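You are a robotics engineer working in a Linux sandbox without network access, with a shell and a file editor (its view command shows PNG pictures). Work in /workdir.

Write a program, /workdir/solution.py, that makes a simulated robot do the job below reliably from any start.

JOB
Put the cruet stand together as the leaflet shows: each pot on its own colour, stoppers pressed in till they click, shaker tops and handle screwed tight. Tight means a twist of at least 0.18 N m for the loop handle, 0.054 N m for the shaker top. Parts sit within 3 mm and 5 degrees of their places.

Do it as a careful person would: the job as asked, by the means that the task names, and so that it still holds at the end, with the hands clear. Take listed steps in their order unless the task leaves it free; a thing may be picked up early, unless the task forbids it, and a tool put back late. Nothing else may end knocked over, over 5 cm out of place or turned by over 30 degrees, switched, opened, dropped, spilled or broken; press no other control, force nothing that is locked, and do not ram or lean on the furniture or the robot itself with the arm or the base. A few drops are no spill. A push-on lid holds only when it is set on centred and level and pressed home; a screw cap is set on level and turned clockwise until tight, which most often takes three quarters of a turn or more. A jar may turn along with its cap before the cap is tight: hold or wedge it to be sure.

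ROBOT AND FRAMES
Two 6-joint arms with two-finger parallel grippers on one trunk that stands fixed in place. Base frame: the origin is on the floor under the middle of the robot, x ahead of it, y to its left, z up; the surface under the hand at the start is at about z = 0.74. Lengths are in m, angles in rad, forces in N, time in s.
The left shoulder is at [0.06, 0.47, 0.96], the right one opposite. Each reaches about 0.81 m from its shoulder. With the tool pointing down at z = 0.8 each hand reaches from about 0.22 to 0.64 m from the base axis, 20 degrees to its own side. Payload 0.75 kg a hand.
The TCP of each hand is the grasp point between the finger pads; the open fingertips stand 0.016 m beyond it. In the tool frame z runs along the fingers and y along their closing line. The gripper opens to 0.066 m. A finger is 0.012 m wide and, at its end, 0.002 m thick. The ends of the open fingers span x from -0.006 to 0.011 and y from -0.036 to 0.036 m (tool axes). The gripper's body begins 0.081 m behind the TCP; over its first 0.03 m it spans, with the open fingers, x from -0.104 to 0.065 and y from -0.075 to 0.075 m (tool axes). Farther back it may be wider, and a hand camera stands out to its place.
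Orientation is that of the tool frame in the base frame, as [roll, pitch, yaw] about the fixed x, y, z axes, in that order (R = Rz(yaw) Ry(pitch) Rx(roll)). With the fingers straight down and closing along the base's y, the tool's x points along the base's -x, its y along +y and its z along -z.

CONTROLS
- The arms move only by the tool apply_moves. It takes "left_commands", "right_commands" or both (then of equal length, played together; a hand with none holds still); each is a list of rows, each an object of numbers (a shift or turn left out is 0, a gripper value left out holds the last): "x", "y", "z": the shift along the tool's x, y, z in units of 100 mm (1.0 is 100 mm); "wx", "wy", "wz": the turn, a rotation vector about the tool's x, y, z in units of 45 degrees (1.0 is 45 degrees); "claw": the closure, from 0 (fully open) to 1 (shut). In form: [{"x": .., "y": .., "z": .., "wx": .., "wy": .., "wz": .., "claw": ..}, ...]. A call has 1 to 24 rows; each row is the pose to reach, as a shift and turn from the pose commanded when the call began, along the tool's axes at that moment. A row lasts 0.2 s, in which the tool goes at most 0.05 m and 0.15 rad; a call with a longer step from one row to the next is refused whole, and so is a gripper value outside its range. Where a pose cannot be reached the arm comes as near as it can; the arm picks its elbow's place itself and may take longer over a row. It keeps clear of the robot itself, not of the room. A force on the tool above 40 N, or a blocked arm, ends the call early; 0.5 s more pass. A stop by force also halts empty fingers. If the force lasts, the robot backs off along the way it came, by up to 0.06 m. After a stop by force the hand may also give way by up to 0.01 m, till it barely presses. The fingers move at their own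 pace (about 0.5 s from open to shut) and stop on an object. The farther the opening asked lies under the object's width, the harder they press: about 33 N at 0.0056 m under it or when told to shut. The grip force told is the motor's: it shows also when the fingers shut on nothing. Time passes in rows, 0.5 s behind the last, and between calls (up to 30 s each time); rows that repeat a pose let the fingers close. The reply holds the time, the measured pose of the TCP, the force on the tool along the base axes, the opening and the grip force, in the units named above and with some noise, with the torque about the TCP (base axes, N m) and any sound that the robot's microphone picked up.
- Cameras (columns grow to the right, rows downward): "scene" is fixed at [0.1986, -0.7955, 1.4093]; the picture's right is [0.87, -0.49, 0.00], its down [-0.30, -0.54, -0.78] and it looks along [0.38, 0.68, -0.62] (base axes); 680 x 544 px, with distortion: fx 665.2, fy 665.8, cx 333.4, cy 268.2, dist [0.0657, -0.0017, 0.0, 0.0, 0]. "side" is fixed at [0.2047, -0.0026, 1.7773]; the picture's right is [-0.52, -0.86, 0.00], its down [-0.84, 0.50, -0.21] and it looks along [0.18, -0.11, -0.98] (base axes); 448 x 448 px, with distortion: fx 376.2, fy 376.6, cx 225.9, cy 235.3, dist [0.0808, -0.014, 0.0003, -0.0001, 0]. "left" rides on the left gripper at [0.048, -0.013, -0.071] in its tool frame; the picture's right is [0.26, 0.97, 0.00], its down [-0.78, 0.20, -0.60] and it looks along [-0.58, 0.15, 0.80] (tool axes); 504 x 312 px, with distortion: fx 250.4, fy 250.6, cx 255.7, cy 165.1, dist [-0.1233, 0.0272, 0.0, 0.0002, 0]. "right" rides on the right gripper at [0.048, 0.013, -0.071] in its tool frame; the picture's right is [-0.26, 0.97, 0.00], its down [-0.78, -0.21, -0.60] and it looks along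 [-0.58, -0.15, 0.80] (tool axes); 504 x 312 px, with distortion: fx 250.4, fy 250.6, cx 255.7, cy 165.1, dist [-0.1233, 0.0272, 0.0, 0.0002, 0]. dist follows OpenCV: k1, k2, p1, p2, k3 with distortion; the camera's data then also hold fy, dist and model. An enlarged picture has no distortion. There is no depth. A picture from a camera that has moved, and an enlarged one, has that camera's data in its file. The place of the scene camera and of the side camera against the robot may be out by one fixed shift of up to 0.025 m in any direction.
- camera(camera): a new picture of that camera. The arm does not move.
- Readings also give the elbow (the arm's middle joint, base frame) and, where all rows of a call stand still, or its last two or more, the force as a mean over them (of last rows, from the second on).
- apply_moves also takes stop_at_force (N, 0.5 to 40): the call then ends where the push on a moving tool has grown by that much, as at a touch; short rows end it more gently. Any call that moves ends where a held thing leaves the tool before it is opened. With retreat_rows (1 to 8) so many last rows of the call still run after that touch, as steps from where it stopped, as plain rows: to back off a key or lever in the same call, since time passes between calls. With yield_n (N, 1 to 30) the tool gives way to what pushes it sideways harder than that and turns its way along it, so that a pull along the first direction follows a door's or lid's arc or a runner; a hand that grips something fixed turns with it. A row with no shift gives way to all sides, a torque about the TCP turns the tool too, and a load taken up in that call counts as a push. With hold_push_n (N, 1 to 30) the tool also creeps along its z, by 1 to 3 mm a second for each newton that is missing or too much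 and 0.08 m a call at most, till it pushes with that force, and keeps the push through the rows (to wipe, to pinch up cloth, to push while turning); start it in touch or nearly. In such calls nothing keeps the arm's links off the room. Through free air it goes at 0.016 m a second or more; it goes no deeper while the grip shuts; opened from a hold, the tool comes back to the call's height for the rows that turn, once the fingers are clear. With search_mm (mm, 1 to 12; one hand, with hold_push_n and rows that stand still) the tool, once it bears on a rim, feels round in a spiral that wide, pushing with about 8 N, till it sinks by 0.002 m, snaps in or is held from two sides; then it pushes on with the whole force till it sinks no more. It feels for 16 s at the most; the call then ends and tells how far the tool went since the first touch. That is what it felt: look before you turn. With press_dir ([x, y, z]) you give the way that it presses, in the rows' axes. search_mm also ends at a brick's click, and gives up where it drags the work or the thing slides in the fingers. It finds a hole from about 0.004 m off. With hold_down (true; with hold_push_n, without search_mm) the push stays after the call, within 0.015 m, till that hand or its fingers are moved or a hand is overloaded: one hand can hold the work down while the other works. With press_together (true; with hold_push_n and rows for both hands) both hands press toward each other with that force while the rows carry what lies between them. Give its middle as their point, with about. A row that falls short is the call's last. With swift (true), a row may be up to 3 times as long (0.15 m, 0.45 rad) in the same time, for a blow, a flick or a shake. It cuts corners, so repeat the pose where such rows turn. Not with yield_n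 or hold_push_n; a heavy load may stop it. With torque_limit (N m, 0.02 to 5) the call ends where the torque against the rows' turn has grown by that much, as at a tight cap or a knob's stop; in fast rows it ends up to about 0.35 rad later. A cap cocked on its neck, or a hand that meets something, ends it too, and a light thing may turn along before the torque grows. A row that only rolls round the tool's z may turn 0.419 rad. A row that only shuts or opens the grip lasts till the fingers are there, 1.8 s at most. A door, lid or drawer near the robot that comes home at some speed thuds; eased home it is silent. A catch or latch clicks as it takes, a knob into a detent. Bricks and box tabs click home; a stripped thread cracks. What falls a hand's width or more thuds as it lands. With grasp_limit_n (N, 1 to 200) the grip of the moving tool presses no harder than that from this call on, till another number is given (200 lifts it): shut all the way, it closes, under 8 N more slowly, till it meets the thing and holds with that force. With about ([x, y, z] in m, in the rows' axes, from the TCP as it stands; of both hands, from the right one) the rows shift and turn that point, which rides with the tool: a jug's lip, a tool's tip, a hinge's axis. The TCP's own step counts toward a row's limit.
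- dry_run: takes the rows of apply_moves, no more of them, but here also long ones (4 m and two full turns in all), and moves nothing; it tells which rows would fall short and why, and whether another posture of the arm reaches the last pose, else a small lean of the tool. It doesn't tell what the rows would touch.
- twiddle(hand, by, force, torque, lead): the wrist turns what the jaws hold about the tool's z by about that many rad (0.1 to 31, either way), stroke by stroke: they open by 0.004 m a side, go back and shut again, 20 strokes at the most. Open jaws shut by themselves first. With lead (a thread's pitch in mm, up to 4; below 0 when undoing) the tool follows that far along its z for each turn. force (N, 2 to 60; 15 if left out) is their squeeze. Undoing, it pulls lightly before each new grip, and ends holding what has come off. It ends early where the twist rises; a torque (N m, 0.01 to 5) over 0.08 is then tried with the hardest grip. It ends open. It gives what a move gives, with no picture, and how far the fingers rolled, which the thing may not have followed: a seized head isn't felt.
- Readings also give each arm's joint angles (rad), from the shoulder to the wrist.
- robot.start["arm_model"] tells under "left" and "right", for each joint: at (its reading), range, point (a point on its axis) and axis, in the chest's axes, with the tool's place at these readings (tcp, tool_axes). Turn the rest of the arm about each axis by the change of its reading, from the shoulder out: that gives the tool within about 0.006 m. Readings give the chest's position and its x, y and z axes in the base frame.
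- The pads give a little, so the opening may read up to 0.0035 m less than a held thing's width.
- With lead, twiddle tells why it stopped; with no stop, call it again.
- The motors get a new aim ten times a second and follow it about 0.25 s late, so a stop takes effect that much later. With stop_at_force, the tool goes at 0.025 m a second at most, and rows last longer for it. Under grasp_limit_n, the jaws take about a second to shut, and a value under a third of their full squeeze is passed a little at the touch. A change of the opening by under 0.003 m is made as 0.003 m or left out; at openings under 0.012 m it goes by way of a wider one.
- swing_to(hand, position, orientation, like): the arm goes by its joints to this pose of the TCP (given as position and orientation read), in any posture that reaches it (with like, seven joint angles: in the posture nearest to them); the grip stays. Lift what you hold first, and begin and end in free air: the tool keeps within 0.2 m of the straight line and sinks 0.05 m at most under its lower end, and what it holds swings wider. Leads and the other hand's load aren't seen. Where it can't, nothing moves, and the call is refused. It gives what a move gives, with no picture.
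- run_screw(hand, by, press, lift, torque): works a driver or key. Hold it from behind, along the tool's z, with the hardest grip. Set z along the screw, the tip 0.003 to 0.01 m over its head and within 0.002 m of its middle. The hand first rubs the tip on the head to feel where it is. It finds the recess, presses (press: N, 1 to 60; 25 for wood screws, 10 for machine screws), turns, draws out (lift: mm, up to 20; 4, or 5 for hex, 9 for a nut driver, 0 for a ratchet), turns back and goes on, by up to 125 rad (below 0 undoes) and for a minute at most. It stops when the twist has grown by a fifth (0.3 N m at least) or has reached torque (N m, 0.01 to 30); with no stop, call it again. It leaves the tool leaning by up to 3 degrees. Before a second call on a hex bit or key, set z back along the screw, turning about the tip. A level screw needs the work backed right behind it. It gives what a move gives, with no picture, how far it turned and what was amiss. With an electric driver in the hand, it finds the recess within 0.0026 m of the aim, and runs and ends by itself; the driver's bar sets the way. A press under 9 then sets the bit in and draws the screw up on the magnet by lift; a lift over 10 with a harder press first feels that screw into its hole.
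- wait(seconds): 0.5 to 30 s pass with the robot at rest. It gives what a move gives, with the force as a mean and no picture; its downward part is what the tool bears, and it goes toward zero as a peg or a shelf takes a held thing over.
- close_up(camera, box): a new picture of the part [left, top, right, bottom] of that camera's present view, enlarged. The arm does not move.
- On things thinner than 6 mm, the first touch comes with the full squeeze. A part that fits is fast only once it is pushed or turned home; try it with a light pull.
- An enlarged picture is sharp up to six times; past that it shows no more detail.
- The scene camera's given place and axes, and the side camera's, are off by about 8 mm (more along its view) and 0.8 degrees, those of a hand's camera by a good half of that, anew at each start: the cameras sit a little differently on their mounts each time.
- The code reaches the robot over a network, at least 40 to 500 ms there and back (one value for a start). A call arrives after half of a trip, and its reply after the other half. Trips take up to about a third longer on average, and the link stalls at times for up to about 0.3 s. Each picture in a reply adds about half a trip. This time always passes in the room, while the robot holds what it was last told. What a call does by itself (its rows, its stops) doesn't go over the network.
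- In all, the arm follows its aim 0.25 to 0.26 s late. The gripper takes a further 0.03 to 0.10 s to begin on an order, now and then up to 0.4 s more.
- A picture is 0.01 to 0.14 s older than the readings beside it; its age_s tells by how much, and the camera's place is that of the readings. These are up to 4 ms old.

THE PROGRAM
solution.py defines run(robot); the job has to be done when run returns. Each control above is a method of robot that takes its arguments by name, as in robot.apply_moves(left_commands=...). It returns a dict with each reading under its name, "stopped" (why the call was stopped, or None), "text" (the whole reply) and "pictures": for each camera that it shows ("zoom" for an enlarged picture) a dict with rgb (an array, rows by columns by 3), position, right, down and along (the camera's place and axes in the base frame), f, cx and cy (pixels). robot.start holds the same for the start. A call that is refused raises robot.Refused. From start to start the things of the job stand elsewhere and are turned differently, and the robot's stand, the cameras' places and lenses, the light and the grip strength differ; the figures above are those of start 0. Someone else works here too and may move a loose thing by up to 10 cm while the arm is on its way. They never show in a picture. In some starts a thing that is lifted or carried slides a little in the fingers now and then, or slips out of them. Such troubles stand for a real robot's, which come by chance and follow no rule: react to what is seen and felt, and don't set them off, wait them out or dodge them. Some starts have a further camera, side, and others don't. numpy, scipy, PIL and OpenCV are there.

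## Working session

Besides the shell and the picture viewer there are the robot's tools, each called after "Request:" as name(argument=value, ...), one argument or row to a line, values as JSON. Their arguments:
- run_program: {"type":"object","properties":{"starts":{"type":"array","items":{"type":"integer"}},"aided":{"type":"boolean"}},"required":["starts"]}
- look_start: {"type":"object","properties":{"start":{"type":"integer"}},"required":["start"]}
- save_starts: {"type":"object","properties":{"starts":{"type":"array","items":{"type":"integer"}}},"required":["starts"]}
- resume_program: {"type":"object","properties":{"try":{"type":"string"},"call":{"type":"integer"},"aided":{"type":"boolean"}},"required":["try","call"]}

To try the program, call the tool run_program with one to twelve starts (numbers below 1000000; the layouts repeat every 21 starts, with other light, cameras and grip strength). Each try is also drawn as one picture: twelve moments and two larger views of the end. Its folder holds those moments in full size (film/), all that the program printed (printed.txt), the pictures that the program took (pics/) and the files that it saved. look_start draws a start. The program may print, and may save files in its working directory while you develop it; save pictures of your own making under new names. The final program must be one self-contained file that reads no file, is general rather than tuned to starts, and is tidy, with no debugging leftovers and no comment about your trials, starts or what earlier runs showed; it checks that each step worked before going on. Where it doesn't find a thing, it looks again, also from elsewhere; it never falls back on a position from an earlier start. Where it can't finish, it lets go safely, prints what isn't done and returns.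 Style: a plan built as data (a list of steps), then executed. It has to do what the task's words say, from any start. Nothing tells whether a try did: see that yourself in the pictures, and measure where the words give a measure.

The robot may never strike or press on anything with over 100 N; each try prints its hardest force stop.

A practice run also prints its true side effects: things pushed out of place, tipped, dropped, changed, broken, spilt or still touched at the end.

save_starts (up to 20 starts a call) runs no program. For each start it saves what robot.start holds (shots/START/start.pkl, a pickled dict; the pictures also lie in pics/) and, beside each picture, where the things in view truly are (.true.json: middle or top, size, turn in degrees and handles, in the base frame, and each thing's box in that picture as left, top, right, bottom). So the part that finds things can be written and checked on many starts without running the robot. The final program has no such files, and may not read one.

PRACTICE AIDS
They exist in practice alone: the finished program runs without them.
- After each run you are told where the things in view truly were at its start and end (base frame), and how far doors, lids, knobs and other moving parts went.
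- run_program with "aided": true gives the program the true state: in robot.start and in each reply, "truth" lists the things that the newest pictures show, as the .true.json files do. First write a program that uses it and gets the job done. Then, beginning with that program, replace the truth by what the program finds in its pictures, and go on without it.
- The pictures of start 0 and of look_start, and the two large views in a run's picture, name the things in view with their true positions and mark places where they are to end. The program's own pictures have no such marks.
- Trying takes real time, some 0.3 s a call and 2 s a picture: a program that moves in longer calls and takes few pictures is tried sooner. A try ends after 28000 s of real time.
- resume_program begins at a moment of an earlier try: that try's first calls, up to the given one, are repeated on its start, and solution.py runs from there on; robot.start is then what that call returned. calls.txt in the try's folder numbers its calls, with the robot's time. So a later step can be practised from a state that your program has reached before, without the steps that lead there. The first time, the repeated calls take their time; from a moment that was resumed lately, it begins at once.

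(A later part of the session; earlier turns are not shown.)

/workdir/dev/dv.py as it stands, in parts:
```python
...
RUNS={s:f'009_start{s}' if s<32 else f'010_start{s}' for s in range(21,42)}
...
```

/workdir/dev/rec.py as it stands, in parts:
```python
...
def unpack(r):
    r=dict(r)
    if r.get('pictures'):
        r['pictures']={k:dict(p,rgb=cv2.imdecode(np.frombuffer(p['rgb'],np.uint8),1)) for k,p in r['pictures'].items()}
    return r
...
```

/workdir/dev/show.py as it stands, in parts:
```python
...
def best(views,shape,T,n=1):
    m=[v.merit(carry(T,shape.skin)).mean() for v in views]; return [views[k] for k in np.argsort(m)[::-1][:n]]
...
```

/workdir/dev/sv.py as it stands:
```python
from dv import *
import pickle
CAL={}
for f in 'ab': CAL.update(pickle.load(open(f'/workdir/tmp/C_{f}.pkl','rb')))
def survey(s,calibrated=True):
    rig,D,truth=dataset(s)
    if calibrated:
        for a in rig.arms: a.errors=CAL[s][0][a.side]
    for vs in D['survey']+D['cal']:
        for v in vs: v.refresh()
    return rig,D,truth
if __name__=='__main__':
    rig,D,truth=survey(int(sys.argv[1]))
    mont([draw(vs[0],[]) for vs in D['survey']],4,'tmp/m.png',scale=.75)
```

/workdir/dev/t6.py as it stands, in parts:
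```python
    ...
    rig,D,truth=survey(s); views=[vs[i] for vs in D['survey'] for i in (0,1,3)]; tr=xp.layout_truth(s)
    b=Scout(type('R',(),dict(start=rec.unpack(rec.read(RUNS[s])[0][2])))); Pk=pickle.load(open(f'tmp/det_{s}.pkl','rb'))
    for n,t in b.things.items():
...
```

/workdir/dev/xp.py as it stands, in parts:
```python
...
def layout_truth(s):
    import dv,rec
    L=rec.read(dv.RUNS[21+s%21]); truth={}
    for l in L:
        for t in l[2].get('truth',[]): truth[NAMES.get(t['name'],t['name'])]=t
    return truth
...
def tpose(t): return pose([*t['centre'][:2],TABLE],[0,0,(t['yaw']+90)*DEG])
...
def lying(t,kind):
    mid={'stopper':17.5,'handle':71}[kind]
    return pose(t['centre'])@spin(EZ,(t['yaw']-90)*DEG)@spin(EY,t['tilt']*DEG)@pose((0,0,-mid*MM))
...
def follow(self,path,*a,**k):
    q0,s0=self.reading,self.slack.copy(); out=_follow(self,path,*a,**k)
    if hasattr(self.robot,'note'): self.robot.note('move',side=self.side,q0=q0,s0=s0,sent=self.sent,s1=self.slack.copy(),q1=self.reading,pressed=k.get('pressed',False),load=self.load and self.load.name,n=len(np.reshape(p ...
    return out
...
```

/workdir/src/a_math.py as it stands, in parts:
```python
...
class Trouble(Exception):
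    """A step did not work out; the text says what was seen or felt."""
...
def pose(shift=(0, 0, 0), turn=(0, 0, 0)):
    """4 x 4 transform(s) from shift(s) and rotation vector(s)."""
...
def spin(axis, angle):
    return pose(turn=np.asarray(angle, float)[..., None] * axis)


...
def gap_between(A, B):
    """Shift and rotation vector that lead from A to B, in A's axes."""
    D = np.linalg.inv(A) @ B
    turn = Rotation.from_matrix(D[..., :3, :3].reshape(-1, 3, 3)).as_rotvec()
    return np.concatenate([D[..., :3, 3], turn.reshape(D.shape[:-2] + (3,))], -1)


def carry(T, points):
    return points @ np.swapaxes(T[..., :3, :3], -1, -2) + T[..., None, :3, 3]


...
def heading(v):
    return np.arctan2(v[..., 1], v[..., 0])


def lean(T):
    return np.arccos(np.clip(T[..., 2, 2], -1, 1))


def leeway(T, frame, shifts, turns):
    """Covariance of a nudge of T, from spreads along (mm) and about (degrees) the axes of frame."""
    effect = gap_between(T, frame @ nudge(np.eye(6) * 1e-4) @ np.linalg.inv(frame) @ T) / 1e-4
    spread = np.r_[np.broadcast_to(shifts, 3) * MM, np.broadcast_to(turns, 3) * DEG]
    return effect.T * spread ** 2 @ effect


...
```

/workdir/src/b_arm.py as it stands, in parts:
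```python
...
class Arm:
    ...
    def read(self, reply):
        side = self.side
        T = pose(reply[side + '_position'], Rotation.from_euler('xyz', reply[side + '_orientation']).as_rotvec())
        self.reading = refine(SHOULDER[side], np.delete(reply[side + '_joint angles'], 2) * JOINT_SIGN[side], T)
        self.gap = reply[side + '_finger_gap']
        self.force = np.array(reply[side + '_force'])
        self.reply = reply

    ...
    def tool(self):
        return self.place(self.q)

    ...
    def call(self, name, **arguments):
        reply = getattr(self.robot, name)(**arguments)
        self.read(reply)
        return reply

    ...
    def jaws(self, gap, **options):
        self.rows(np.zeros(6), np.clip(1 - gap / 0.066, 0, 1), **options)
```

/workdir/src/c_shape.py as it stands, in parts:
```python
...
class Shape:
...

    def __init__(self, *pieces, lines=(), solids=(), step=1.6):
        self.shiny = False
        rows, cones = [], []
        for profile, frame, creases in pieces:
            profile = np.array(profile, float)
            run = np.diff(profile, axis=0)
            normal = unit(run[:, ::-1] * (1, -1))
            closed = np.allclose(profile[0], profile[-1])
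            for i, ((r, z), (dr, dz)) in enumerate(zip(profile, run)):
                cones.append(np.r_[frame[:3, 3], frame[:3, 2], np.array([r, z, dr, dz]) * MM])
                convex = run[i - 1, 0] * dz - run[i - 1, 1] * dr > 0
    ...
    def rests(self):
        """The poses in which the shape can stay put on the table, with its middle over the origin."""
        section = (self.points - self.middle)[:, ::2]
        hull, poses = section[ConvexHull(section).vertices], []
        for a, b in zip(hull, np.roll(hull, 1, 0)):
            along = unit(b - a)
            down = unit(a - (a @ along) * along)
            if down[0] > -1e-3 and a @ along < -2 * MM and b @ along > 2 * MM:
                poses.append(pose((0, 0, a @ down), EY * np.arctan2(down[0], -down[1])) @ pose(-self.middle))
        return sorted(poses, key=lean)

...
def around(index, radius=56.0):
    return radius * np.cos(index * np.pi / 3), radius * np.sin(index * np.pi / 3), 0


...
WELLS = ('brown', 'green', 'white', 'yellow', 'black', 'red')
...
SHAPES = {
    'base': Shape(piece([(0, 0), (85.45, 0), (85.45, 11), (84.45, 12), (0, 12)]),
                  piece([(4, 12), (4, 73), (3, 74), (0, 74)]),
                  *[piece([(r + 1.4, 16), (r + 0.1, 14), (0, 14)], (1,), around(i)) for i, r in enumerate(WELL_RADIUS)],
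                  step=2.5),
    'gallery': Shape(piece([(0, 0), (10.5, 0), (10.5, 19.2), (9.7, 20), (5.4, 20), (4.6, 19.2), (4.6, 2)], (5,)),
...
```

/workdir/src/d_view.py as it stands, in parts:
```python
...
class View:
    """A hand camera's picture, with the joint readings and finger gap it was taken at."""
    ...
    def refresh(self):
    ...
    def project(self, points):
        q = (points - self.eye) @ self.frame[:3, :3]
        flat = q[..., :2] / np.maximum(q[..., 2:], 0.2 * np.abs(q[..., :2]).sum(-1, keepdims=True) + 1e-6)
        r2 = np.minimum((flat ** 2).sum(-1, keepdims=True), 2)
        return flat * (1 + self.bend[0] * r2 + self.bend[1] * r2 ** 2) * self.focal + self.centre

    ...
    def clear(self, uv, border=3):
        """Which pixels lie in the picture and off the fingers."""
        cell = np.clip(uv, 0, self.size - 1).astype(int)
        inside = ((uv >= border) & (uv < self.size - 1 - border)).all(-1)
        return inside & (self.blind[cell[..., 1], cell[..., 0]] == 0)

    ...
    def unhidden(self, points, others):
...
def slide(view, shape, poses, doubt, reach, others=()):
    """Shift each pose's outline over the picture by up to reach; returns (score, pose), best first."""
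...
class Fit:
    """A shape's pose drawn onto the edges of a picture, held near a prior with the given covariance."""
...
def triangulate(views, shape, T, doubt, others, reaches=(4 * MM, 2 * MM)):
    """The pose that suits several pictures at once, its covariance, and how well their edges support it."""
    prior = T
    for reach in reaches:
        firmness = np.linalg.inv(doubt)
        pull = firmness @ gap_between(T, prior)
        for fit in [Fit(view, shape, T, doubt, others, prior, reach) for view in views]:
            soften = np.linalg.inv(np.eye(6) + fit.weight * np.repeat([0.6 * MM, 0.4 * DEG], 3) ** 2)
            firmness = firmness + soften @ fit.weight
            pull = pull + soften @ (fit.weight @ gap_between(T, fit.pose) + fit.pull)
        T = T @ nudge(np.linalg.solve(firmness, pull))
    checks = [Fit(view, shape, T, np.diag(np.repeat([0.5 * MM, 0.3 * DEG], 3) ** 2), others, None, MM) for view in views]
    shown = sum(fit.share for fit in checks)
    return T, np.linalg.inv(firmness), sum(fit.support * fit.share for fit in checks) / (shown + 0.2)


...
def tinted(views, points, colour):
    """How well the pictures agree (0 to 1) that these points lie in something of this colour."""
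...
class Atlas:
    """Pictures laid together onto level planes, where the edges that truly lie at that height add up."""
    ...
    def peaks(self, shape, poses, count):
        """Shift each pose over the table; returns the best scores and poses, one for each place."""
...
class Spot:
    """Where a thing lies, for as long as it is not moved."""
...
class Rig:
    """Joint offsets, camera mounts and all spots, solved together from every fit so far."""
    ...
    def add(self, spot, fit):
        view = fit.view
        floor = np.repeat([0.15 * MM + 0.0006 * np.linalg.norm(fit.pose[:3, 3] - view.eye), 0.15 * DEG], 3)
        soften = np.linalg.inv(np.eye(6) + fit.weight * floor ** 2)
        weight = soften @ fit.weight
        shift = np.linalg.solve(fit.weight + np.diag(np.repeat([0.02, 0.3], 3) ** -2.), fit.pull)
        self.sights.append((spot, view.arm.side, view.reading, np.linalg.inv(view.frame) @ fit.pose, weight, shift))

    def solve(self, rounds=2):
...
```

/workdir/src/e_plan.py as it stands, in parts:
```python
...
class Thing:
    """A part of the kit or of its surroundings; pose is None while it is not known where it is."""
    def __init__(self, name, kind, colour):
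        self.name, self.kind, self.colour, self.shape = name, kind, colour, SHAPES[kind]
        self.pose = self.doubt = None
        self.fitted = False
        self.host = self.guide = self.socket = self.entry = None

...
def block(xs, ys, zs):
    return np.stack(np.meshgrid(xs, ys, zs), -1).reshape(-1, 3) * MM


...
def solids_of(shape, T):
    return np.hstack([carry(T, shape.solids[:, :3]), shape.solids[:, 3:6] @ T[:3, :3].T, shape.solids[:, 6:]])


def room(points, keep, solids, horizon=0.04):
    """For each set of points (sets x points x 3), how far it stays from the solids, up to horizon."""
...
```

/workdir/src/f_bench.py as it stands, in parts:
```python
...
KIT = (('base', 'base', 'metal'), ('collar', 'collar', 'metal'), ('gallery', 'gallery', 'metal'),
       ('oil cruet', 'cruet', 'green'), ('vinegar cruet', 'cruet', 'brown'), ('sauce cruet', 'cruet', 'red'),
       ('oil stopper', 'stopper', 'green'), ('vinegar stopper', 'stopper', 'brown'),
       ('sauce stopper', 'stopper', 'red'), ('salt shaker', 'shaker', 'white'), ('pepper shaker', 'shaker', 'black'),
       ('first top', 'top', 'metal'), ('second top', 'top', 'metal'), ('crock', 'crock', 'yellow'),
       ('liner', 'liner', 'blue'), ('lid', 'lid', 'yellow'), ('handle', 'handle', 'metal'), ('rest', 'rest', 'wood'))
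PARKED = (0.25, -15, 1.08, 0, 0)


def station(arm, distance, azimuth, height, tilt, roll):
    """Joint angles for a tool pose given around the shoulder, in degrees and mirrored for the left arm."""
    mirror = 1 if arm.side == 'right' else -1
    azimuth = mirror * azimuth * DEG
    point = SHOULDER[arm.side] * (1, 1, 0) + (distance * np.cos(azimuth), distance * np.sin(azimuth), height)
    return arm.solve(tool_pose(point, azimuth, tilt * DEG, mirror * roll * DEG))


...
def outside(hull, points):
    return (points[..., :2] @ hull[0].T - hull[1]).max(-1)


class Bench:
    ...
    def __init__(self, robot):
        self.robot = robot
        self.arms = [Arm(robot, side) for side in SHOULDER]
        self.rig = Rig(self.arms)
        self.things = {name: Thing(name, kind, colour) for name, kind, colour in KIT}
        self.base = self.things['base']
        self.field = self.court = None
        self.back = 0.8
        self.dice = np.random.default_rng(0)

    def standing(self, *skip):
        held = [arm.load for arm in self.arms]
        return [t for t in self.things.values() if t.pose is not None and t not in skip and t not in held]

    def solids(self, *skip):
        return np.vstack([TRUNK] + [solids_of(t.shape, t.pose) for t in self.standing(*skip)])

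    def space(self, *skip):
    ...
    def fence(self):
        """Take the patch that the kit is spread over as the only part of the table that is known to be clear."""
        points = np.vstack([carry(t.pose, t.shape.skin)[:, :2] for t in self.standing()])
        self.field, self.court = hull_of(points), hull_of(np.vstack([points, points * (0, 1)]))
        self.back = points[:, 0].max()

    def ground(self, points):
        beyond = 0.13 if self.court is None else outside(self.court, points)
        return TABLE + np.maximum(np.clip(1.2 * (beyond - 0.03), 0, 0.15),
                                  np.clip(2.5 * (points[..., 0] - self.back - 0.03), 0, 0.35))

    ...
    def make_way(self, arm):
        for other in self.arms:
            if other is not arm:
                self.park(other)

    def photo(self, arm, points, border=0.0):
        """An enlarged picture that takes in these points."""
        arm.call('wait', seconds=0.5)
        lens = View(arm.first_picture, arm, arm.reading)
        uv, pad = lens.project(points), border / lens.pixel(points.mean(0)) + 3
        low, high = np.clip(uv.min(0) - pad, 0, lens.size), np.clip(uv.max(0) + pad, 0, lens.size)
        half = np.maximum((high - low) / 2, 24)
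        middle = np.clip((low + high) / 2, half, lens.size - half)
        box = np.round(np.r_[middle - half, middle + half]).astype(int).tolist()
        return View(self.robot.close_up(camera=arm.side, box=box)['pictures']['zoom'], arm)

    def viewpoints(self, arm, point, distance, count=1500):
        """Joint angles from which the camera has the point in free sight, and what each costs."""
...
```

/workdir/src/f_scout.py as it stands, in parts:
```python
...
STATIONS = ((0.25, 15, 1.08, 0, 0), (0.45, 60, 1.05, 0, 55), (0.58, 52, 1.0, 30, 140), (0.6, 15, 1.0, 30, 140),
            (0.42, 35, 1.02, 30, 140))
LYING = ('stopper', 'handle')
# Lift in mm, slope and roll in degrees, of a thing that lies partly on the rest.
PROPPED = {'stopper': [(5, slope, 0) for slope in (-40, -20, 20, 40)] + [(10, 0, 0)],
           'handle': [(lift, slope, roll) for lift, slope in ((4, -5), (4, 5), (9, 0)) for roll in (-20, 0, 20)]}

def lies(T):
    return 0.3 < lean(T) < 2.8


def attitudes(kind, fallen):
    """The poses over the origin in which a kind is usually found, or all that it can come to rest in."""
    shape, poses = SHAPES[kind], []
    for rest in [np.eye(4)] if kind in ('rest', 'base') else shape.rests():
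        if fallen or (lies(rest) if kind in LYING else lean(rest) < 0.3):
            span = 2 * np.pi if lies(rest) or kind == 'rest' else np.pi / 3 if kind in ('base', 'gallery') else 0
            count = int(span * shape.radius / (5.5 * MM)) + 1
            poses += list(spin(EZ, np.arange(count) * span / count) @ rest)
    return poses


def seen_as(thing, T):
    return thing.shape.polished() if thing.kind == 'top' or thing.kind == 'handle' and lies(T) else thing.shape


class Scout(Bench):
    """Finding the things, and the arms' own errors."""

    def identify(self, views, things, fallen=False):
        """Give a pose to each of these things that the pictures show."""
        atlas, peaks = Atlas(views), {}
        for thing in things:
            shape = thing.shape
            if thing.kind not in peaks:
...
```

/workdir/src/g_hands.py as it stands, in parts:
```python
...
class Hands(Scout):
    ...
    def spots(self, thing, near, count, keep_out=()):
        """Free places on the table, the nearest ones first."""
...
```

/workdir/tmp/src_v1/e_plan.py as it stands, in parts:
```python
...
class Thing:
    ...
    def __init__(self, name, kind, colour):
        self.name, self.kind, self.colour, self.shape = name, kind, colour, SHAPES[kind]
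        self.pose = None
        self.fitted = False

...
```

```bash
cd /workdir && python3 - <<'E'
s=open('src/f_scout.py').read()
i=s.index("class Scout(Bench):")
s=s[:i]+'''def standout(views, shape, poses, colour):
    """How much more of this colour the shape has at each pose than the table round it."""
    halo = carry(poses, shape.middle[None]) + spin(EZ, AZIMUTHS[::4])[:, :3, 0] * (shape.radius + 0.008)
    return tinted(views, carry(poses, shape.core), colour).mean(-1) - 0.6 * tinted(views, halo, colour).mean(-1)


class Scout(Bench):
    """Finding the things, and the arms' own errors."""

    def survey(self):
        """Look over the whole table with both hand cameras, and find every thing."""
        views = []
        self.forget()
        for arm in self.arms:
            arm.jaws(OPEN)
            arm.lift(max(0, 1.02 - arm.tool[2, 3]), 0.04)
            arm.follow(station(arm, *PARKED))
        for arm in self.arms:
            for place in STATIONS:
                arm.follow(station(arm, *place))
                views += [self.wide(arm), self.zoom(arm, (0, 0, 252, 156)), self.zoom(arm, (252, 0, 504, 156))]
            arm.follow(station(arm, *PARKED))
        views += self.calibrate(self.spot_base(views[::3]))
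        self.identify([view.refresh() for view in views])
        self.adjust(views)
        self.fence()
        self.search([thing.middle for thing in self.standing()], views)
        self.fence()

    def spot_base(self, views):
        """The base's rough pose, from whichever single picture shows it best."""
        shape, found = self.base.shape, []
        wells = np.array([np.add(around(k), (0, 0, 14)) for k in range(6)]) * MM
        for view in views:
            for score, T in zip(*Atlas([view], 3 * MM).peaks(shape, attitudes('base', False)[::2], 3)):
                match = np.array([tinted([view], carry(T, wells), colour) for colour in WELLS])
                found += [(score * np.roll(match, -k, 1).diagonal().mean(), T @ spin(EZ, k * np.pi / 3)) for k in range(6)]
        log('base', *sorted((round(float(s), 2) for s, _ in found), reverse=True)[:8])
        score, T = max(found, key=lambda entry: entry[0])
        if score < 0.08:
            raise Trouble('the base is not to be seen')
        return T

    def calibrate(self, T):
        """Find both arms' errors from pictures of the base, taken in very different postures."""
        self.base.pose, self.back = T, T[0, 3] + 0.1
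        shape, spot, views = self.base.shape, Spot(T, (0.05, 0.05, 0.3 * MM, 0.002, 0.002, 0.2)), []
        for arm in self.arms:
            qs, _ = self.viewpoints(arm, T[:3, 3] + 0.017 * EZ, 0.3, 4000)
            tools = arm.place(qs)
            qs = qs[(tools[:, 2, 3] > 0.9) & (tools[:, 0, 3] < T[0, 3] - 0.03) & (np.abs(qs[:, 3]) < 1.4)]
            if len(qs) < 6:
                raise Trouble('the %s hand cannot get a view of the base' % arm.side)
            chosen = [qs[:, 5].argmax()]
            while len(chosen) < 6:
                chosen.append(np.linalg.norm((qs[:, None] - qs[chosen]) * (3, 1, 1, 1.5, 1.5, 1), axis=2).min(1).argmax())
            for count, q in enumerate(sorted(qs[chosen], key=lambda q: q[5])):
                self.go(arm, q)
                reach = 0.032 / (1 + count) ** 0.7
                start = spot.pose if count else self.spot_base([self.wide(arm)])
                views.append(self.photo(arm, carry(start, shape.skin), reach))
                doubt = leeway(start, start, reach / MM / 2, reach / MM / 10)
                turns = AZIMUTHS[:5] * 0.4 - 8 * DEG if count < 2 else np.zeros(1)
                start = slide(views[-1], shape, start @ spin(EZ, turns), doubt, 0.04)[0][1]
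                fit = Fit(views[-1], shape, Fit(views[-1], shape, start, doubt, reach=5 * MM).pose, doubt, prior=start)
                self.rig.add(spot, fit)
                self.rig.solve()
            self.park(arm)
        for _ in range(2):
            self.rig.sights = []
            fits = [Fit(view.refresh(), shape, spot.pose, leeway(T, T, 4, 0.7), reach=2 * MM) for view in views]
            for fit in fits:
                self.rig.add(spot, fit)
            self.rig.solve()
        log('calibrate', np.array([fit.support for fit in fits]), self.rig.misfit, spot.pose[:3, 3], *[a.errors / np.r_[[DEG] * 6, [MM] * 6, [DEG] * 3] for a in self.arms])
        if sum(fit.support < 0.3 or misfit > 40 for fit, misfit in zip(fits, self.rig.misfit)) > 1:
            raise Trouble('the pictures of the base do not agree')
        self.base.pose = spot.pose
        return views

    def adjust(self, views):
        """Sharpen the arms' errors with all the standing things, and then the things' poses."""
        self.rig.sights, spots = [], {}
        for thing in self.standing():
            if not lies(thing.pose):
                T, shape = level(thing.pose), seen_as(thing, thing.pose)
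                spots[thing] = Spot(T, (0.05, 0.05, 0.3 * MM, 0.002, 0.002, 0.1))
                others, doubt = self.others(None, thing), leeway(T, T, (3, 3, 2), 0.5)
                for view in views:
                    if view.focal[0] > 300 and view.clear(view.project(thing.middle), 15):
                        for _, start in slide(view, shape, [T], doubt, 4 * MM, others):
                            fit = Fit(view, shape, start, doubt, others, reach=2 * MM)
                            if fit.share > 0.6 and fit.support > 0.4:
                                self.rig.add(spots[thing], fit)
        self.rig.solve(3)
        views = [view.refresh() for view in views]
        for thing in self.standing():
            thing.pose = spots[thing].pose if thing in spots else self.examine(views, thing, level(thing.pose, thing.shape))[0]

    def search(self, clues, views=(), fallen=False):
        """Look from ever new places, nearest the clues first, till no thing is missing."""
        views = list(views)
        places = block(np.arange(230, 800, 25), np.arange(-700, 701, 25), (1000 * TABLE + 15,))
        likely = np.exp(-np.linalg.norm((places[:, None] - clues)[..., :2], axis=2).min(1) / 0.07)
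        for attempt in range(7):
            if not self.missing():
                return
            for _ in range(2):
                wanted = likely * np.exp(-sum(np.minimum(view.merit(places), 1) for view in views) * np.ones(len(places)))
                views += self.explore(places, wanted)
            for place in self.identify(views, fallen, 0.36 if attempt < 2 else 0.28):
                likely[np.linalg.norm(places - place, axis=1).argmin()] *= 5
        if self.missing():
            raise Trouble('the %s is nowhere to be seen' % ' and the '.join(thing.name for thing in self.missing()))

    def explore(self, places, wanted):
        """Pictures from where most is seen of the places that are most wanted."""
        target, others, options = places[wanted.argmax()], self.others(None), []
        near = np.linalg.norm(places - target, axis=1) < 0.09
        for arm in self.arms:
            qs, costs = self.viewpoints(arm, target, 0.29)
            for q, cost in zip(qs[:15], costs):
                lens = View(arm.first_picture, arm, q - arm.offset)
                gain = wanted[near] @ (lens.merit(places[near]) * lens.unhidden(places[near], others))
                options.append((gain / (4 + cost + 0.3 * np.abs(q - arm.q).max()), arm, q))
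        if not options:
            return []
        _, arm, q = max(options, key=lambda option: option[0])
        self.make_way(arm)
        self.go(arm, q)
        return [self.wide(arm), self.photo(arm, places[near], 0.02)]

    def identify(self, views, fallen=False, bar=0.36):
        """Give a pose to each missing thing that the pictures show well; returns where others may be."""
        atlas, hints = Atlas(views), []
        for wave in WAVES:
            found = []
            for kind in wave:
                things = [thing for thing in self.missing() if thing.kind == kind]
                if things:
                    found += self.candidates(views, things, *atlas.peaks(SHAPES[kind], attitudes(kind, fallen), 300))
            for merit, thing, T in sorted(found, key=lambda entry: -entry[0]):
                skin = carry(T, np.vstack([thing.shape.skin, thing.shape.core, thing.shape.middle]))
                if self.vacant(skin):
                    if thing.pose is None and merit > bar:
                        thing.pose, thing.sup = T, merit
                    elif thing.pose is None and merit > 0.2:
                        hints.append(carry(T, thing.shape.middle[None])[0])
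                    if thing.pose is not T and merit > 0.2:
                        log('  rival', thing.name, '%.2f' % merit, T[:2, 3])
        return hints

    def candidates(self, views, things, scores, poses):
        """Merit, thing and pose for the likeliest places of these things, which are all of one kind."""
        shape, picks, found = things[0].shape, set(), []
        free = self.vacant(carry(poses, shape.middle[None]), *[self.things['rest']] * (things[0].kind in LYING))
        for thing in things:
            ranks = scores * free * standout(views, shape, poses, thing.colour)
            picks |= {k for k in np.argsort(-ranks)[:4 + len(things)] if ranks[k] > 0.5 * ranks.max()}
        for k in picks:
            T, support = self.examine(views, things[0], poses[k])
            found += [(support * tinted(views, carry(T, shape.core), thing.colour).mean() ** 0.5, thing, T) for thing in things]
        return found

    def vacant(self, points, *skip):
        """Whether each set of points lies neither in nor under a known thing."""
        lifted = np.maximum(points, (-9, -9, TABLE + 3.6 * MM))
        return room(lifted, 0, self.solids(*skip)) > -2.5 * MM

    def examine(self, views, thing, T):
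        """Fit a thing that seems to be at T in the pictures that show it best; returns its pose and support."""
        shape, others, rest = seen_as(thing, T), self.others(None, thing), self.things['rest']
        skin = carry(T, shape.skin)
        merits = [np.mean(view.merit(skin) * view.unhidden(skin, others)) for view in views]
        chosen = []
        for k in np.argsort(merits)[::-1]:
            if merits[k] > 0.15 * max(merits) and all(np.linalg.norm(views[k].eye - v.eye) > 0.02 for v in chosen):
                chosen.append(views[k])
        middle = pose(carry(T, shape.middle[None])[0])
        starts, shifts, turns = [T], (3, 3, 0.7), (1, 1, 2 if thing.kind in ('gallery', 'rest') else 0.1)
        if lies(T) and chosen:
            ways, turns = [(0, 0, 0)], (2, 2, 8)
            if rest.pose is not None and room(skin[None], 0, solids_of(rest.shape, rest.pose)) < 6 * MM:
                ways, shifts, turns = ways + PROPPED.get(thing.kind, []), 3, 10
            yaws = AZIMUTHS[::2] if shape.radius < 0.04 else np.array([0])
            starts = [middle @ pose(lift * MM * EZ, yaw * EZ) @ np.linalg.inv(middle) @ T @ pose(shape.middle)
                      @ spin(EY, slope * DEG) @ spin(EZ, roll * DEG) @ pose(-shape.middle)
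                      for lift, slope, roll in ways for yaw in yaws]
            slid = slide(chosen[0], shape, starts, leeway(T, middle, (5, 5, 0.1), 0.1), 0.012, others)
            starts = [start for _, start in slid[:5]] or [T]
        found = []
        for start in starts:
            doubt = leeway(start, pose(carry(start, shape.middle[None])[0]), shifts, turns)
            found.append(triangulate(chosen[:3], shape, start, doubt, others))
        return max(found, key=lambda entry: entry[1])
'''
s=s.replace("LYING = ('stopper', 'handle')\n","""LYING = ('stopper', 'handle')
# Large things are looked for first, so that their parts are not taken for small ones.
WAVES = (('rest', 'gallery', 'cruet'), ('shaker', 'crock', 'liner', 'lid', 'collar', 'top', 'handle'), ('stopper',))
""")
s=s.replace('''def attitudes(kind, fallen):''','''def level(T, shape):
    """The pose nearest to T in which the shape rests on the bare table."""
    rest = min(shape.rests() or [np.eye(4)], key=lambda rest: abs(lean(rest) - lean(T)))
    return pose(carry(T, shape.middle[None])[0] * (1, 1, 0) + TABLE * EZ, EZ * heading(T[:3, 2 if lies(T) else 0])) @ rest


def attitudes(kind, fallen):''')
s=s.replace("T, shape = level(thing.pose), seen_as(thing, thing.pose)","T, shape = level(thing.pose, thing.shape), seen_as(thing, thing.pose)")
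s=s.replace("for rest in [np.eye(4)] if kind in ('rest', 'base') else shape.rests():","for rest in shape.rests():")
s=s.replace("shape.rests() or [np.eye(4)]","shape.rests()")
open('src/f_scout.py','w').write(s)
s=open('src/d_view.py').read()
s=s.replace("    return T, np.linalg.inv(firmness), sum(","    return T, sum(").replace("several pictures at once, its covariance, and how","several pictures at once, and how")
open('src/d_view.py','w').write(s)
s=open('src/c_shape.py').read()
s=s.replace("    def __init__(self, *pieces, lines=(), solids=(), step=1.6):\n        self.shiny = False\n","    def __init__(self, *pieces, lines=(), solids=(), step=1.6):\n        self.shiny, self.flat = False, len(pieces) > 2\n")
s=s.replace('''over the origin."""
        section''','''over the origin."""
        if self.flat:
            return [np.eye(4)]
        section''')
open('src/c_shape.py','w').write(s)
s=open('src/f_bench.py').read()
s=s.replace('''        self.rig = Rig(self.arms)
        self.things = {name: Thing(name, kind, colour) for name, kind, colour in KIT}
        self.base = self.things['base']
        self.field = self.court = None
        self.back = 0.8
        self.dice = np.random.default_rng(0)
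''','''        self.things = {name: Thing(name, kind, colour) for name, kind, colour in KIT}
        self.base = self.things['base']
        self.dice = np.random.default_rng(0)
        self.forget()

    def forget(self):
        self.rig, self.field, self.court, self.back = Rig(self.arms), None, None, 0.8
        for thing in self.things.values():
            thing.pose = None

    def missing(self):
        return [thing for thing in self.things.values() if thing.pose is None]
''')
s=s.replace('''        beyond = 0.13 if self.court is None else outside(self.court, points)
        return TABLE + np.maximum(np.clip(1.2 * (beyond - 0.03), 0, 0.15),''','''        beyond = 0.13 if self.court is None else outside(self.court, points)
        unknown = max([0] + [2 * thing.shape.middle[2] + 0.005 for thing in self.missing() if thing.kind != 'handle'])
        return TABLE + np.maximum(np.clip(1.2 * (beyond - 0.03), unknown, 0.15),''')
s=s.replace('''    def photo(self, arm, points, border=0.0):''','''    def wide(self, arm):
        arm.call('wait', seconds=0.5)
        return View(self.robot.camera(camera=arm.side)['pictures'][arm.side], arm)

    def zoom(self, arm, box):
        return View(self.robot.close_up(camera=arm.side, box=[int(edge) for edge in box])['pictures']['zoom'], arm)

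    def photo(self, arm, points, border=0.0):''')
s=s.replace('''        box = np.round(np.r_[middle - half, middle + half]).astype(int).tolist()
        return View(self.robot.close_up(camera=arm.side, box=box)['pictures']['zoom'], arm)''','''        return self.zoom(arm, np.round(np.r_[middle - half, middle + half]))''')
s=s.replace("PARKED = (0.25, -15, 1.08, 0, 0)\n","PARKED = (0.25, -15, 1.08, 0, 0)\nOPEN = 0.066\n")
open('src/f_bench.py','w').write(s)
s=open('src/e_plan.py').read()
s=s.replace("        self.pose = self.doubt = None\n","        self.pose = None\n")
open('src/e_plan.py','w').write(s)
E
cat > dev/det2.py <<'E'
from sv import *; import xp,time; from f_scout import *
class Offline(Scout):
    """replays the dataset's calibration pictures"""
    def go(self,arm,q): self.now=self.cal[arm.side].pop(0); arm.reading=self.now[0].reading
    def park(self,arm): pass
    def wide(self,arm): return self.now[0].refresh()
    def photo(self,arm,*a): return self.now[1].refresh()
def detect(s,pick=(0,1,3)):
    rig,D,truth=survey(s,False); views=[vs[i] for vs in D['survey'] for i in pick]
    b=Offline(type('R',(),dict(start=rec.unpack(rec.read(RUNS[s])[0][2])))); b.arms=rig.arms; b.forget()
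    b.cal={h:[vs for vs in D['cal'] if vs[0].arm.side==h] for h in SHOULDER}
    T=b.spot_base(views[::3]); log('spot',(T-xp.tpose(xp.layout_truth(s)['base']))[:3,3]*1e3)
    views+=b.calibrate(T); b.identify([v.refresh() for v in views]); b.adjust(views); return b,views,truth
def report(b,tr):
    out=[]; E=[]
    for n,t in b.things.items():
        x=tr.get(n.replace('second','first'))
        if t.pose is None: out.append(n+' NONE'); continue
        if not x: continue
        e=(t.middle-x['centre'])*1e3; a=abs(lean(t.pose)/DEG-x['tilt'])
        if t.kind=='handle': a=np.arccos(xp.lying(x,t.kind)[:3,2]@t.pose[:3,2])/DEG
        if t.kind=='base': a=abs(gap_between(xp.tpose(x),t.pose)[5]/DEG)
        if t.kind=='top': e=min(((b.things[k].middle-x['centre'])*1e3 for k in ('first top','second top') if b.things[k].pose is not None),key=np.linalg.norm)
        E.append(e); e=np.linalg.norm(e)
        if e>4 or a>6 or getattr(t,'sup',1)<.42: out.append('%s %.0fmm %.0fd m%.2f'%(n,e,a,getattr(t,'sup',1)))
    return 'bias',np.median(E,0).round(1),'mad %.1f'%np.median(np.linalg.norm(E-np.median(E,0),axis=1)),out
if __name__=='__main__':
  for s in map(int,sys.argv[1:]):
    f=open(f'tmp/det_{s}.txt','w'); LOG[:]=[lambda *a:print(*a,file=f,flush=True)]
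    t0=time.time()
    try: b,views,truth=detect(s)
    except Trouble as e: print(s,e); continue
    pickle.dump({n:(t.pose,None) for n,t in b.things.items()},open(f'tmp/det_{s}.pkl','wb'))
    print(s,'%.0fs'%(time.time()-t0),*report(b,xp.layout_truth(s)),flush=True)
E
export OMP_NUM_THREADS=1; (python3 dev/det2.py $(seq 21 31) > tmp/o1.txt 2>&1 & python3 dev/det2.py $(seq 32 41) > tmp/o2.txt 2>&1; wait); cat tmp/o1.txt tmp/o2.txt; cat tmp/det_21.txt
```

```text
21 31s bias [ 0.9 -0.5  0. ] mad 1.2 ['second top NONE']
22 34s bias [0.6 1.4 0.3] mad 1.0 ['first top 134mm 0d m0.53', 'second top NONE']
23 30s bias [ 0.8 -0.5  0. ] mad 1.4 ['second top 1mm 0d m0.40']
24 30s bias [0.4 0.5 0. ] mad 1.2 ['vinegar cruet 3mm 0d m0.42', 'second top NONE', 'handle NONE']
25 29s bias [ 1.2  0.  -0.1] mad 1.1 ['gallery 1mm 0d m0.41']
26 32s bias [1.  1.2 0.1] mad 1.1 ['oil cruet NONE', 'vinegar cruet NONE', 'first top 165mm 0d m0.46', 'second top NONE', 'liner 2mm 0d m0.39', 'handle 2mm 0d m0.40']
27 31s bias [-0.2  0.2  0. ] mad 0.7 ['gallery 3mm 0d m0.40', 'second top 1mm 0d m0.41', 'handle NONE']
28 32s bias [-0.6  0.1  0. ] mad 1.4 ['lid NONE', 'handle NONE']
29 33s bias [-0.3  0.1  0.1] mad 0.9 ['second top 1mm 0d m0.40', 'handle 1mm 1d m0.38']
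30 35s bias [ 1.6 -0.  -0. ] mad 1.1 ['pepper shaker 4mm 0d m0.48', 'second top 0mm 0d m0.42']
31 34s bias [-0.5  0.1  0. ] mad 0.9 ['oil cruet 1mm 0d m0.40', 'second top NONE']
32 30s bias [ 0.5 -0.3  0.1] mad 1.0 ['collar 1mm 0d m0.39', 'vinegar stopper 1mm 2d m0.42', 'handle NONE']
33 31s bias [0.9 0.7 0. ] mad 1.2 ['gallery 2mm 0d m0.42', 'second top NONE']
34 29s bias [0.6 1.1 0.1] mad 1.0 ['crock 1mm 0d m0.40']
35 31s bias [ 0.7  0.1 -0. ] mad 1.0 ['first top 116mm 0d m0.50', 'second top NONE']
36 29s bias [ 0.2 -0.6  0.1] mad 1.2 ['collar NONE', 'crock 4mm 0d m0.67', 'handle NONE']
37 31s bias [ 0.8 -0.4  0. ] mad 1.0 ['second top 1mm 0d m0.37']
38 33s bias [ 0.3 -0.3  0.1] mad 1.2 ['second top NONE']
39 33s bias [-0.6 -0.6  0.2] mad 1.6 ['collar 268mm 0d m0.36', 'first top 2mm 0d m0.37', 'second top NONE', 'handle 2mm 0d m0.41']
40 31s bias [0.2 0.1 0. ] mad 0.7 ['collar 1mm 0d m0.39']
41 35s bias [-0.2 -0.5 -0. ] mad 1.3 ['collar NONE', 'second top NONE', 'handle NONE']
base 0.22 0.15 0.13 0.07 0.06 0.06 0.06 0.06
spot [-18.5  -8.5   0. ]
base 0.19 0.07 0.06 0.06 0.05 0.05 0.05 0.05
base 0.39 0.07 0.07 0.07 0.06 0.06 0.06 0.06
calibrate [0.75 0.74 0.78 0.74 0.79 0.77 0.76 0.76 0.8  0.79 0.73 0.75] [ 1.36  1.24  0.96  0.74  1.81  1.4   5.85  3.8   3.8  15.01  1.53  1.99] [ 0.63 -0.09  0.74] [ 1.22 -0.13 -0.33 -3.77 -1.57 -3.95 -8.05  3.5  -1.42  0.49  2.24  2.59 -0.61  0.11  0.03] [ -0.3    0.2   -0.23   0.76  -3.81   1.34 -13.97  -1.42  -0.43   1.92  -0.37   6.85  -0.34   0.12   0.09]
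  rival collar 0.36 [0.38 0.49]
  rival collar 0.32 [ 0.51 -0.24]
  rival lid 0.27 [0.38 0.64]
  rival lid 0.26 [0.38 0.56]
  rival collar 0.26 [0.49 0.27]
  rival vinegar stopper 0.28 [0.47 0.28]
  rival vinegar stopper 0.28 [0.47 0.27]
  rival sauce stopper 0.25 [0.39 0.73]
```

```bash
cd /workdir && cat > dev/det3.py <<'E'
from det2 import *
for a in sys.argv[1:]:
    s,n=a.split(':'); s=int(s); n=n.replace('_',' '); b,views,truth=detect(s); t=b.things[n]; t.pose=None
    sc,P=Atlas(views).peaks(t.shape,attitudes(t.kind,False),300); free=b.vacant(carry(P,t.shape.middle[None]),*[b.things['rest']]*(t.kind in LYING))
    st=standout(views,t.shape,P,t.colour); col=tinted(views,carry(P,t.shape.core),t.colour).mean(1); x=xp.layout_truth(s)[n.replace('second','first')]['centre']; print(a,x)
    mid=carry(P,t.shape.middle[None])[:,0]; near=np.flatnonzero(np.linalg.norm((mid-x)[:,:2],axis=1)<.015)
    for k in list(np.argsort(-sc*free*st)[:4])+list(near):
        T,sup=b.examine(views,t,P[k]); skin=carry(T,np.vstack([t.shape.skin,t.shape.core,t.shape.middle]))
        print('  ',mid[k,:2],'sc %.2f st %.2f col %.2f free %d sup %.2f room %.1f'%(sc[k],st[k],col[k],free[k],sup,1e3*room(np.maximum(skin,(-9,-9,TABLE+.0036)),0,b.solids())))
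E
export OMP_NUM_THREADS=1; (python3 dev/det3.py 21:second_top 22:second_top 27:handle 24:handle 26:oil_cruet > tmp/o1.txt 2>&1 & python3 dev/det3.py 28:lid 36:collar 39:collar 36:handle 41:handle > tmp/o2.txt 2>&1; wait); cat tmp/o1.txt tmp/o2.txt
```

```text
21:second_top [0.443, -0.28, 0.75]
   [ 0.66 -0.14] sc 0.56 st 0.39 col 0.89 free 1 sup 0.14 room -5.1
   [0.52 0.04] sc 0.40 st 0.37 col 0.86 free 1 sup 0.14 room -3.5
   [ 0.45 -0.28] sc 0.40 st 0.35 col 0.82 free 1 sup 0.51 room -4.1
   [0.58 0.05] sc 0.41 st 0.31 col 0.81 free 1 sup 0.18 room -3.5
   [ 0.45 -0.28] sc 0.40 st 0.35 col 0.82 free 1 sup 0.51 room -4.1
22:second_top [0.357, -0.121, 0.75]
   [0.51 0.02] sc 0.52 st 0.34 col 0.88 free 1 sup 0.07 room -5.0
   [0.4  0.01] sc 0.45 st 0.36 col 0.90 free 1 sup 0.55 room -3.7
   [0.62 0.23] sc 0.40 st 0.37 col 0.90 free 1 sup 0.21 room -3.4
   [0.68 0.23] sc 0.37 st 0.38 col 0.92 free 1 sup 0.16 room -3.3
   [ 0.35 -0.12] sc 0.41 st 0.30 col 0.82 free 1 sup 0.58 room 20.1
27:handle [0.44, 0.313, 0.756]
   [0.53 0.01] sc 0.34 st 0.37 col 0.76 free 1 sup 0.06 room -5.5
   [0.64 0.26] sc 0.31 st 0.39 col 0.90 free 1 sup 0.21 room -4.1
   [0.48 0.04] sc 0.34 st 0.34 col 0.78 free 1 sup 0.05 room -5.5
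   [ 0.6  -0.01] sc 0.30 st 0.37 col 0.73 free 1 sup 0.07 room -5.5
   [0.44 0.32] sc 0.33 st 0.31 col 0.72 free 1 sup 0.42 room 0.5
24:handle [0.395, 0.348, 0.748]
   [0.4  0.35] sc 0.39 st 0.42 col 0.85 free 1 sup 0.33 room 12.1
   [0.43 0.37] sc 0.28 st 0.45 col 0.79 free 1 sup 0.24 room 13.3
   [0.44 0.12] sc 0.33 st 0.39 col 0.81 free 1 sup 0.03 room -5.5
   [0.44 0.15] sc 0.23 st 0.55 col 0.91 free 1 sup 0.06 room -5.2
   [0.4  0.35] sc 0.39 st 0.42 col 0.85 free 1 sup 0.33 room 12.1
26:oil_cruet [0.641, -0.108, 0.794]
   [ 0.64 -0.11] sc 0.21 st 0.44 col 0.61 free 1 sup 0.52 room 40.0
   [0.3  0.53] sc 0.28 st 0.23 col 0.38 free 1 sup 0.13 room 40.0
   [0.3  0.48] sc 0.41 st 0.14 col 0.28 free 1 sup 0.12 room 40.0
   [0.63 0.3 ] sc 0.31 st 0.16 col 0.38 free 1 sup 0.22 room -3.6
   [ 0.64 -0.11] sc 0.21 st 0.44 col 0.61 free 1 sup 0.52 room 40.0
28:lid [0.651, -0.324, 0.753]
   [ 0.48 -0.02] sc 0.66 st 0.63 col 0.80 free 1 sup 0.07 room -5.2
   [0.38 0.66] sc 0.49 st 0.44 col 0.60 free 1 sup 0.32 room 40.0
   [ 0.65 -0.32] sc 0.42 st 0.39 col 0.54 free 1 sup 0.56 room 40.0
   [0.53 0.37] sc 0.28 st 0.20 col 0.45 free 1 sup 0.30 room 40.0
   [ 0.65 -0.32] sc 0.42 st 0.39 col 0.54 free 1 sup 0.56 room 40.0
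36:collar [0.648, -0.109, 0.755]
   [ 0.38 -0.3 ] sc 0.25 st 0.47 col 0.92 free 1 sup 0.37 room -4.8
   [0.33 0.54] sc 0.29 st 0.40 col 0.85 free 1 sup 0.39 room 40.0
   [ 0.3  -0.29] sc 0.24 st 0.46 col 0.92 free 1 sup 0.29 room -4.4
   [ 0.72 -0.31] sc 0.32 st 0.33 col 0.76 free 1 sup 0.30 room 40.0
   [ 0.65 -0.11] sc 0.42 st 0.24 col 0.69 free 1 sup 0.64 room 30.4
39:collar [0.59, -0.106, 0.755]
   [0.27 0.15] sc 0.36 st 0.36 col 0.87 free 1 sup 0.43 room -4.9
   [0.44 0.37] sc 0.46 st 0.23 col 0.35 free 1 sup 0.47 room 40.0
   [ 0.72 -0.09] sc 0.27 st 0.35 col 0.74 free 1 sup 0.32 room 40.0
   [ 0.32 -0.07] sc 0.24 st 0.36 col 0.86 free 1 sup 0.45 room 39.1
   [ 0.59 -0.11] sc 0.47 st 0.18 col 0.70 free 1 sup 0.57 room 39.4
36:handle [0.334, 0.026, 0.756]
   [ 0.44 -0.06] sc 0.29 st 0.51 col 0.84 free 1 sup 0.09 room -5.5
   [ 0.49 -0.03] sc 0.33 st 0.42 col 0.78 free 1 sup 0.07 room -5.5
   [0.46 0.02] sc 0.33 st 0.38 col 0.77 free 1 sup 0.07 room -5.5
   [0.43 0.04] sc 0.28 st 0.43 col 0.85 free 1 sup 0.30 room 3.3
   [0.33 0.03] sc 0.41 st 0.20 col 0.63 free 1 sup 0.55 room -0.0
41:handle [0.414, 0.189, 0.751]
   [0.44 0.08] sc 0.32 st 0.40 col 0.79 free 1 sup 0.06 room -5.4
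   [0.46 0.13] sc 0.28 st 0.44 col 0.83 free 1 sup 0.21 room -3.9
   [0.56 0.22] sc 0.31 st 0.36 col 0.87 free 1 sup 0.26 room -4.8
   [0.41 0.09] sc 0.28 st 0.39 col 0.80 free 1 sup 0.30 room -0.6
   [0.41 0.19] sc 0.48 st 0.12 col 0.56 free 1 sup 0.39 room 0.1
```

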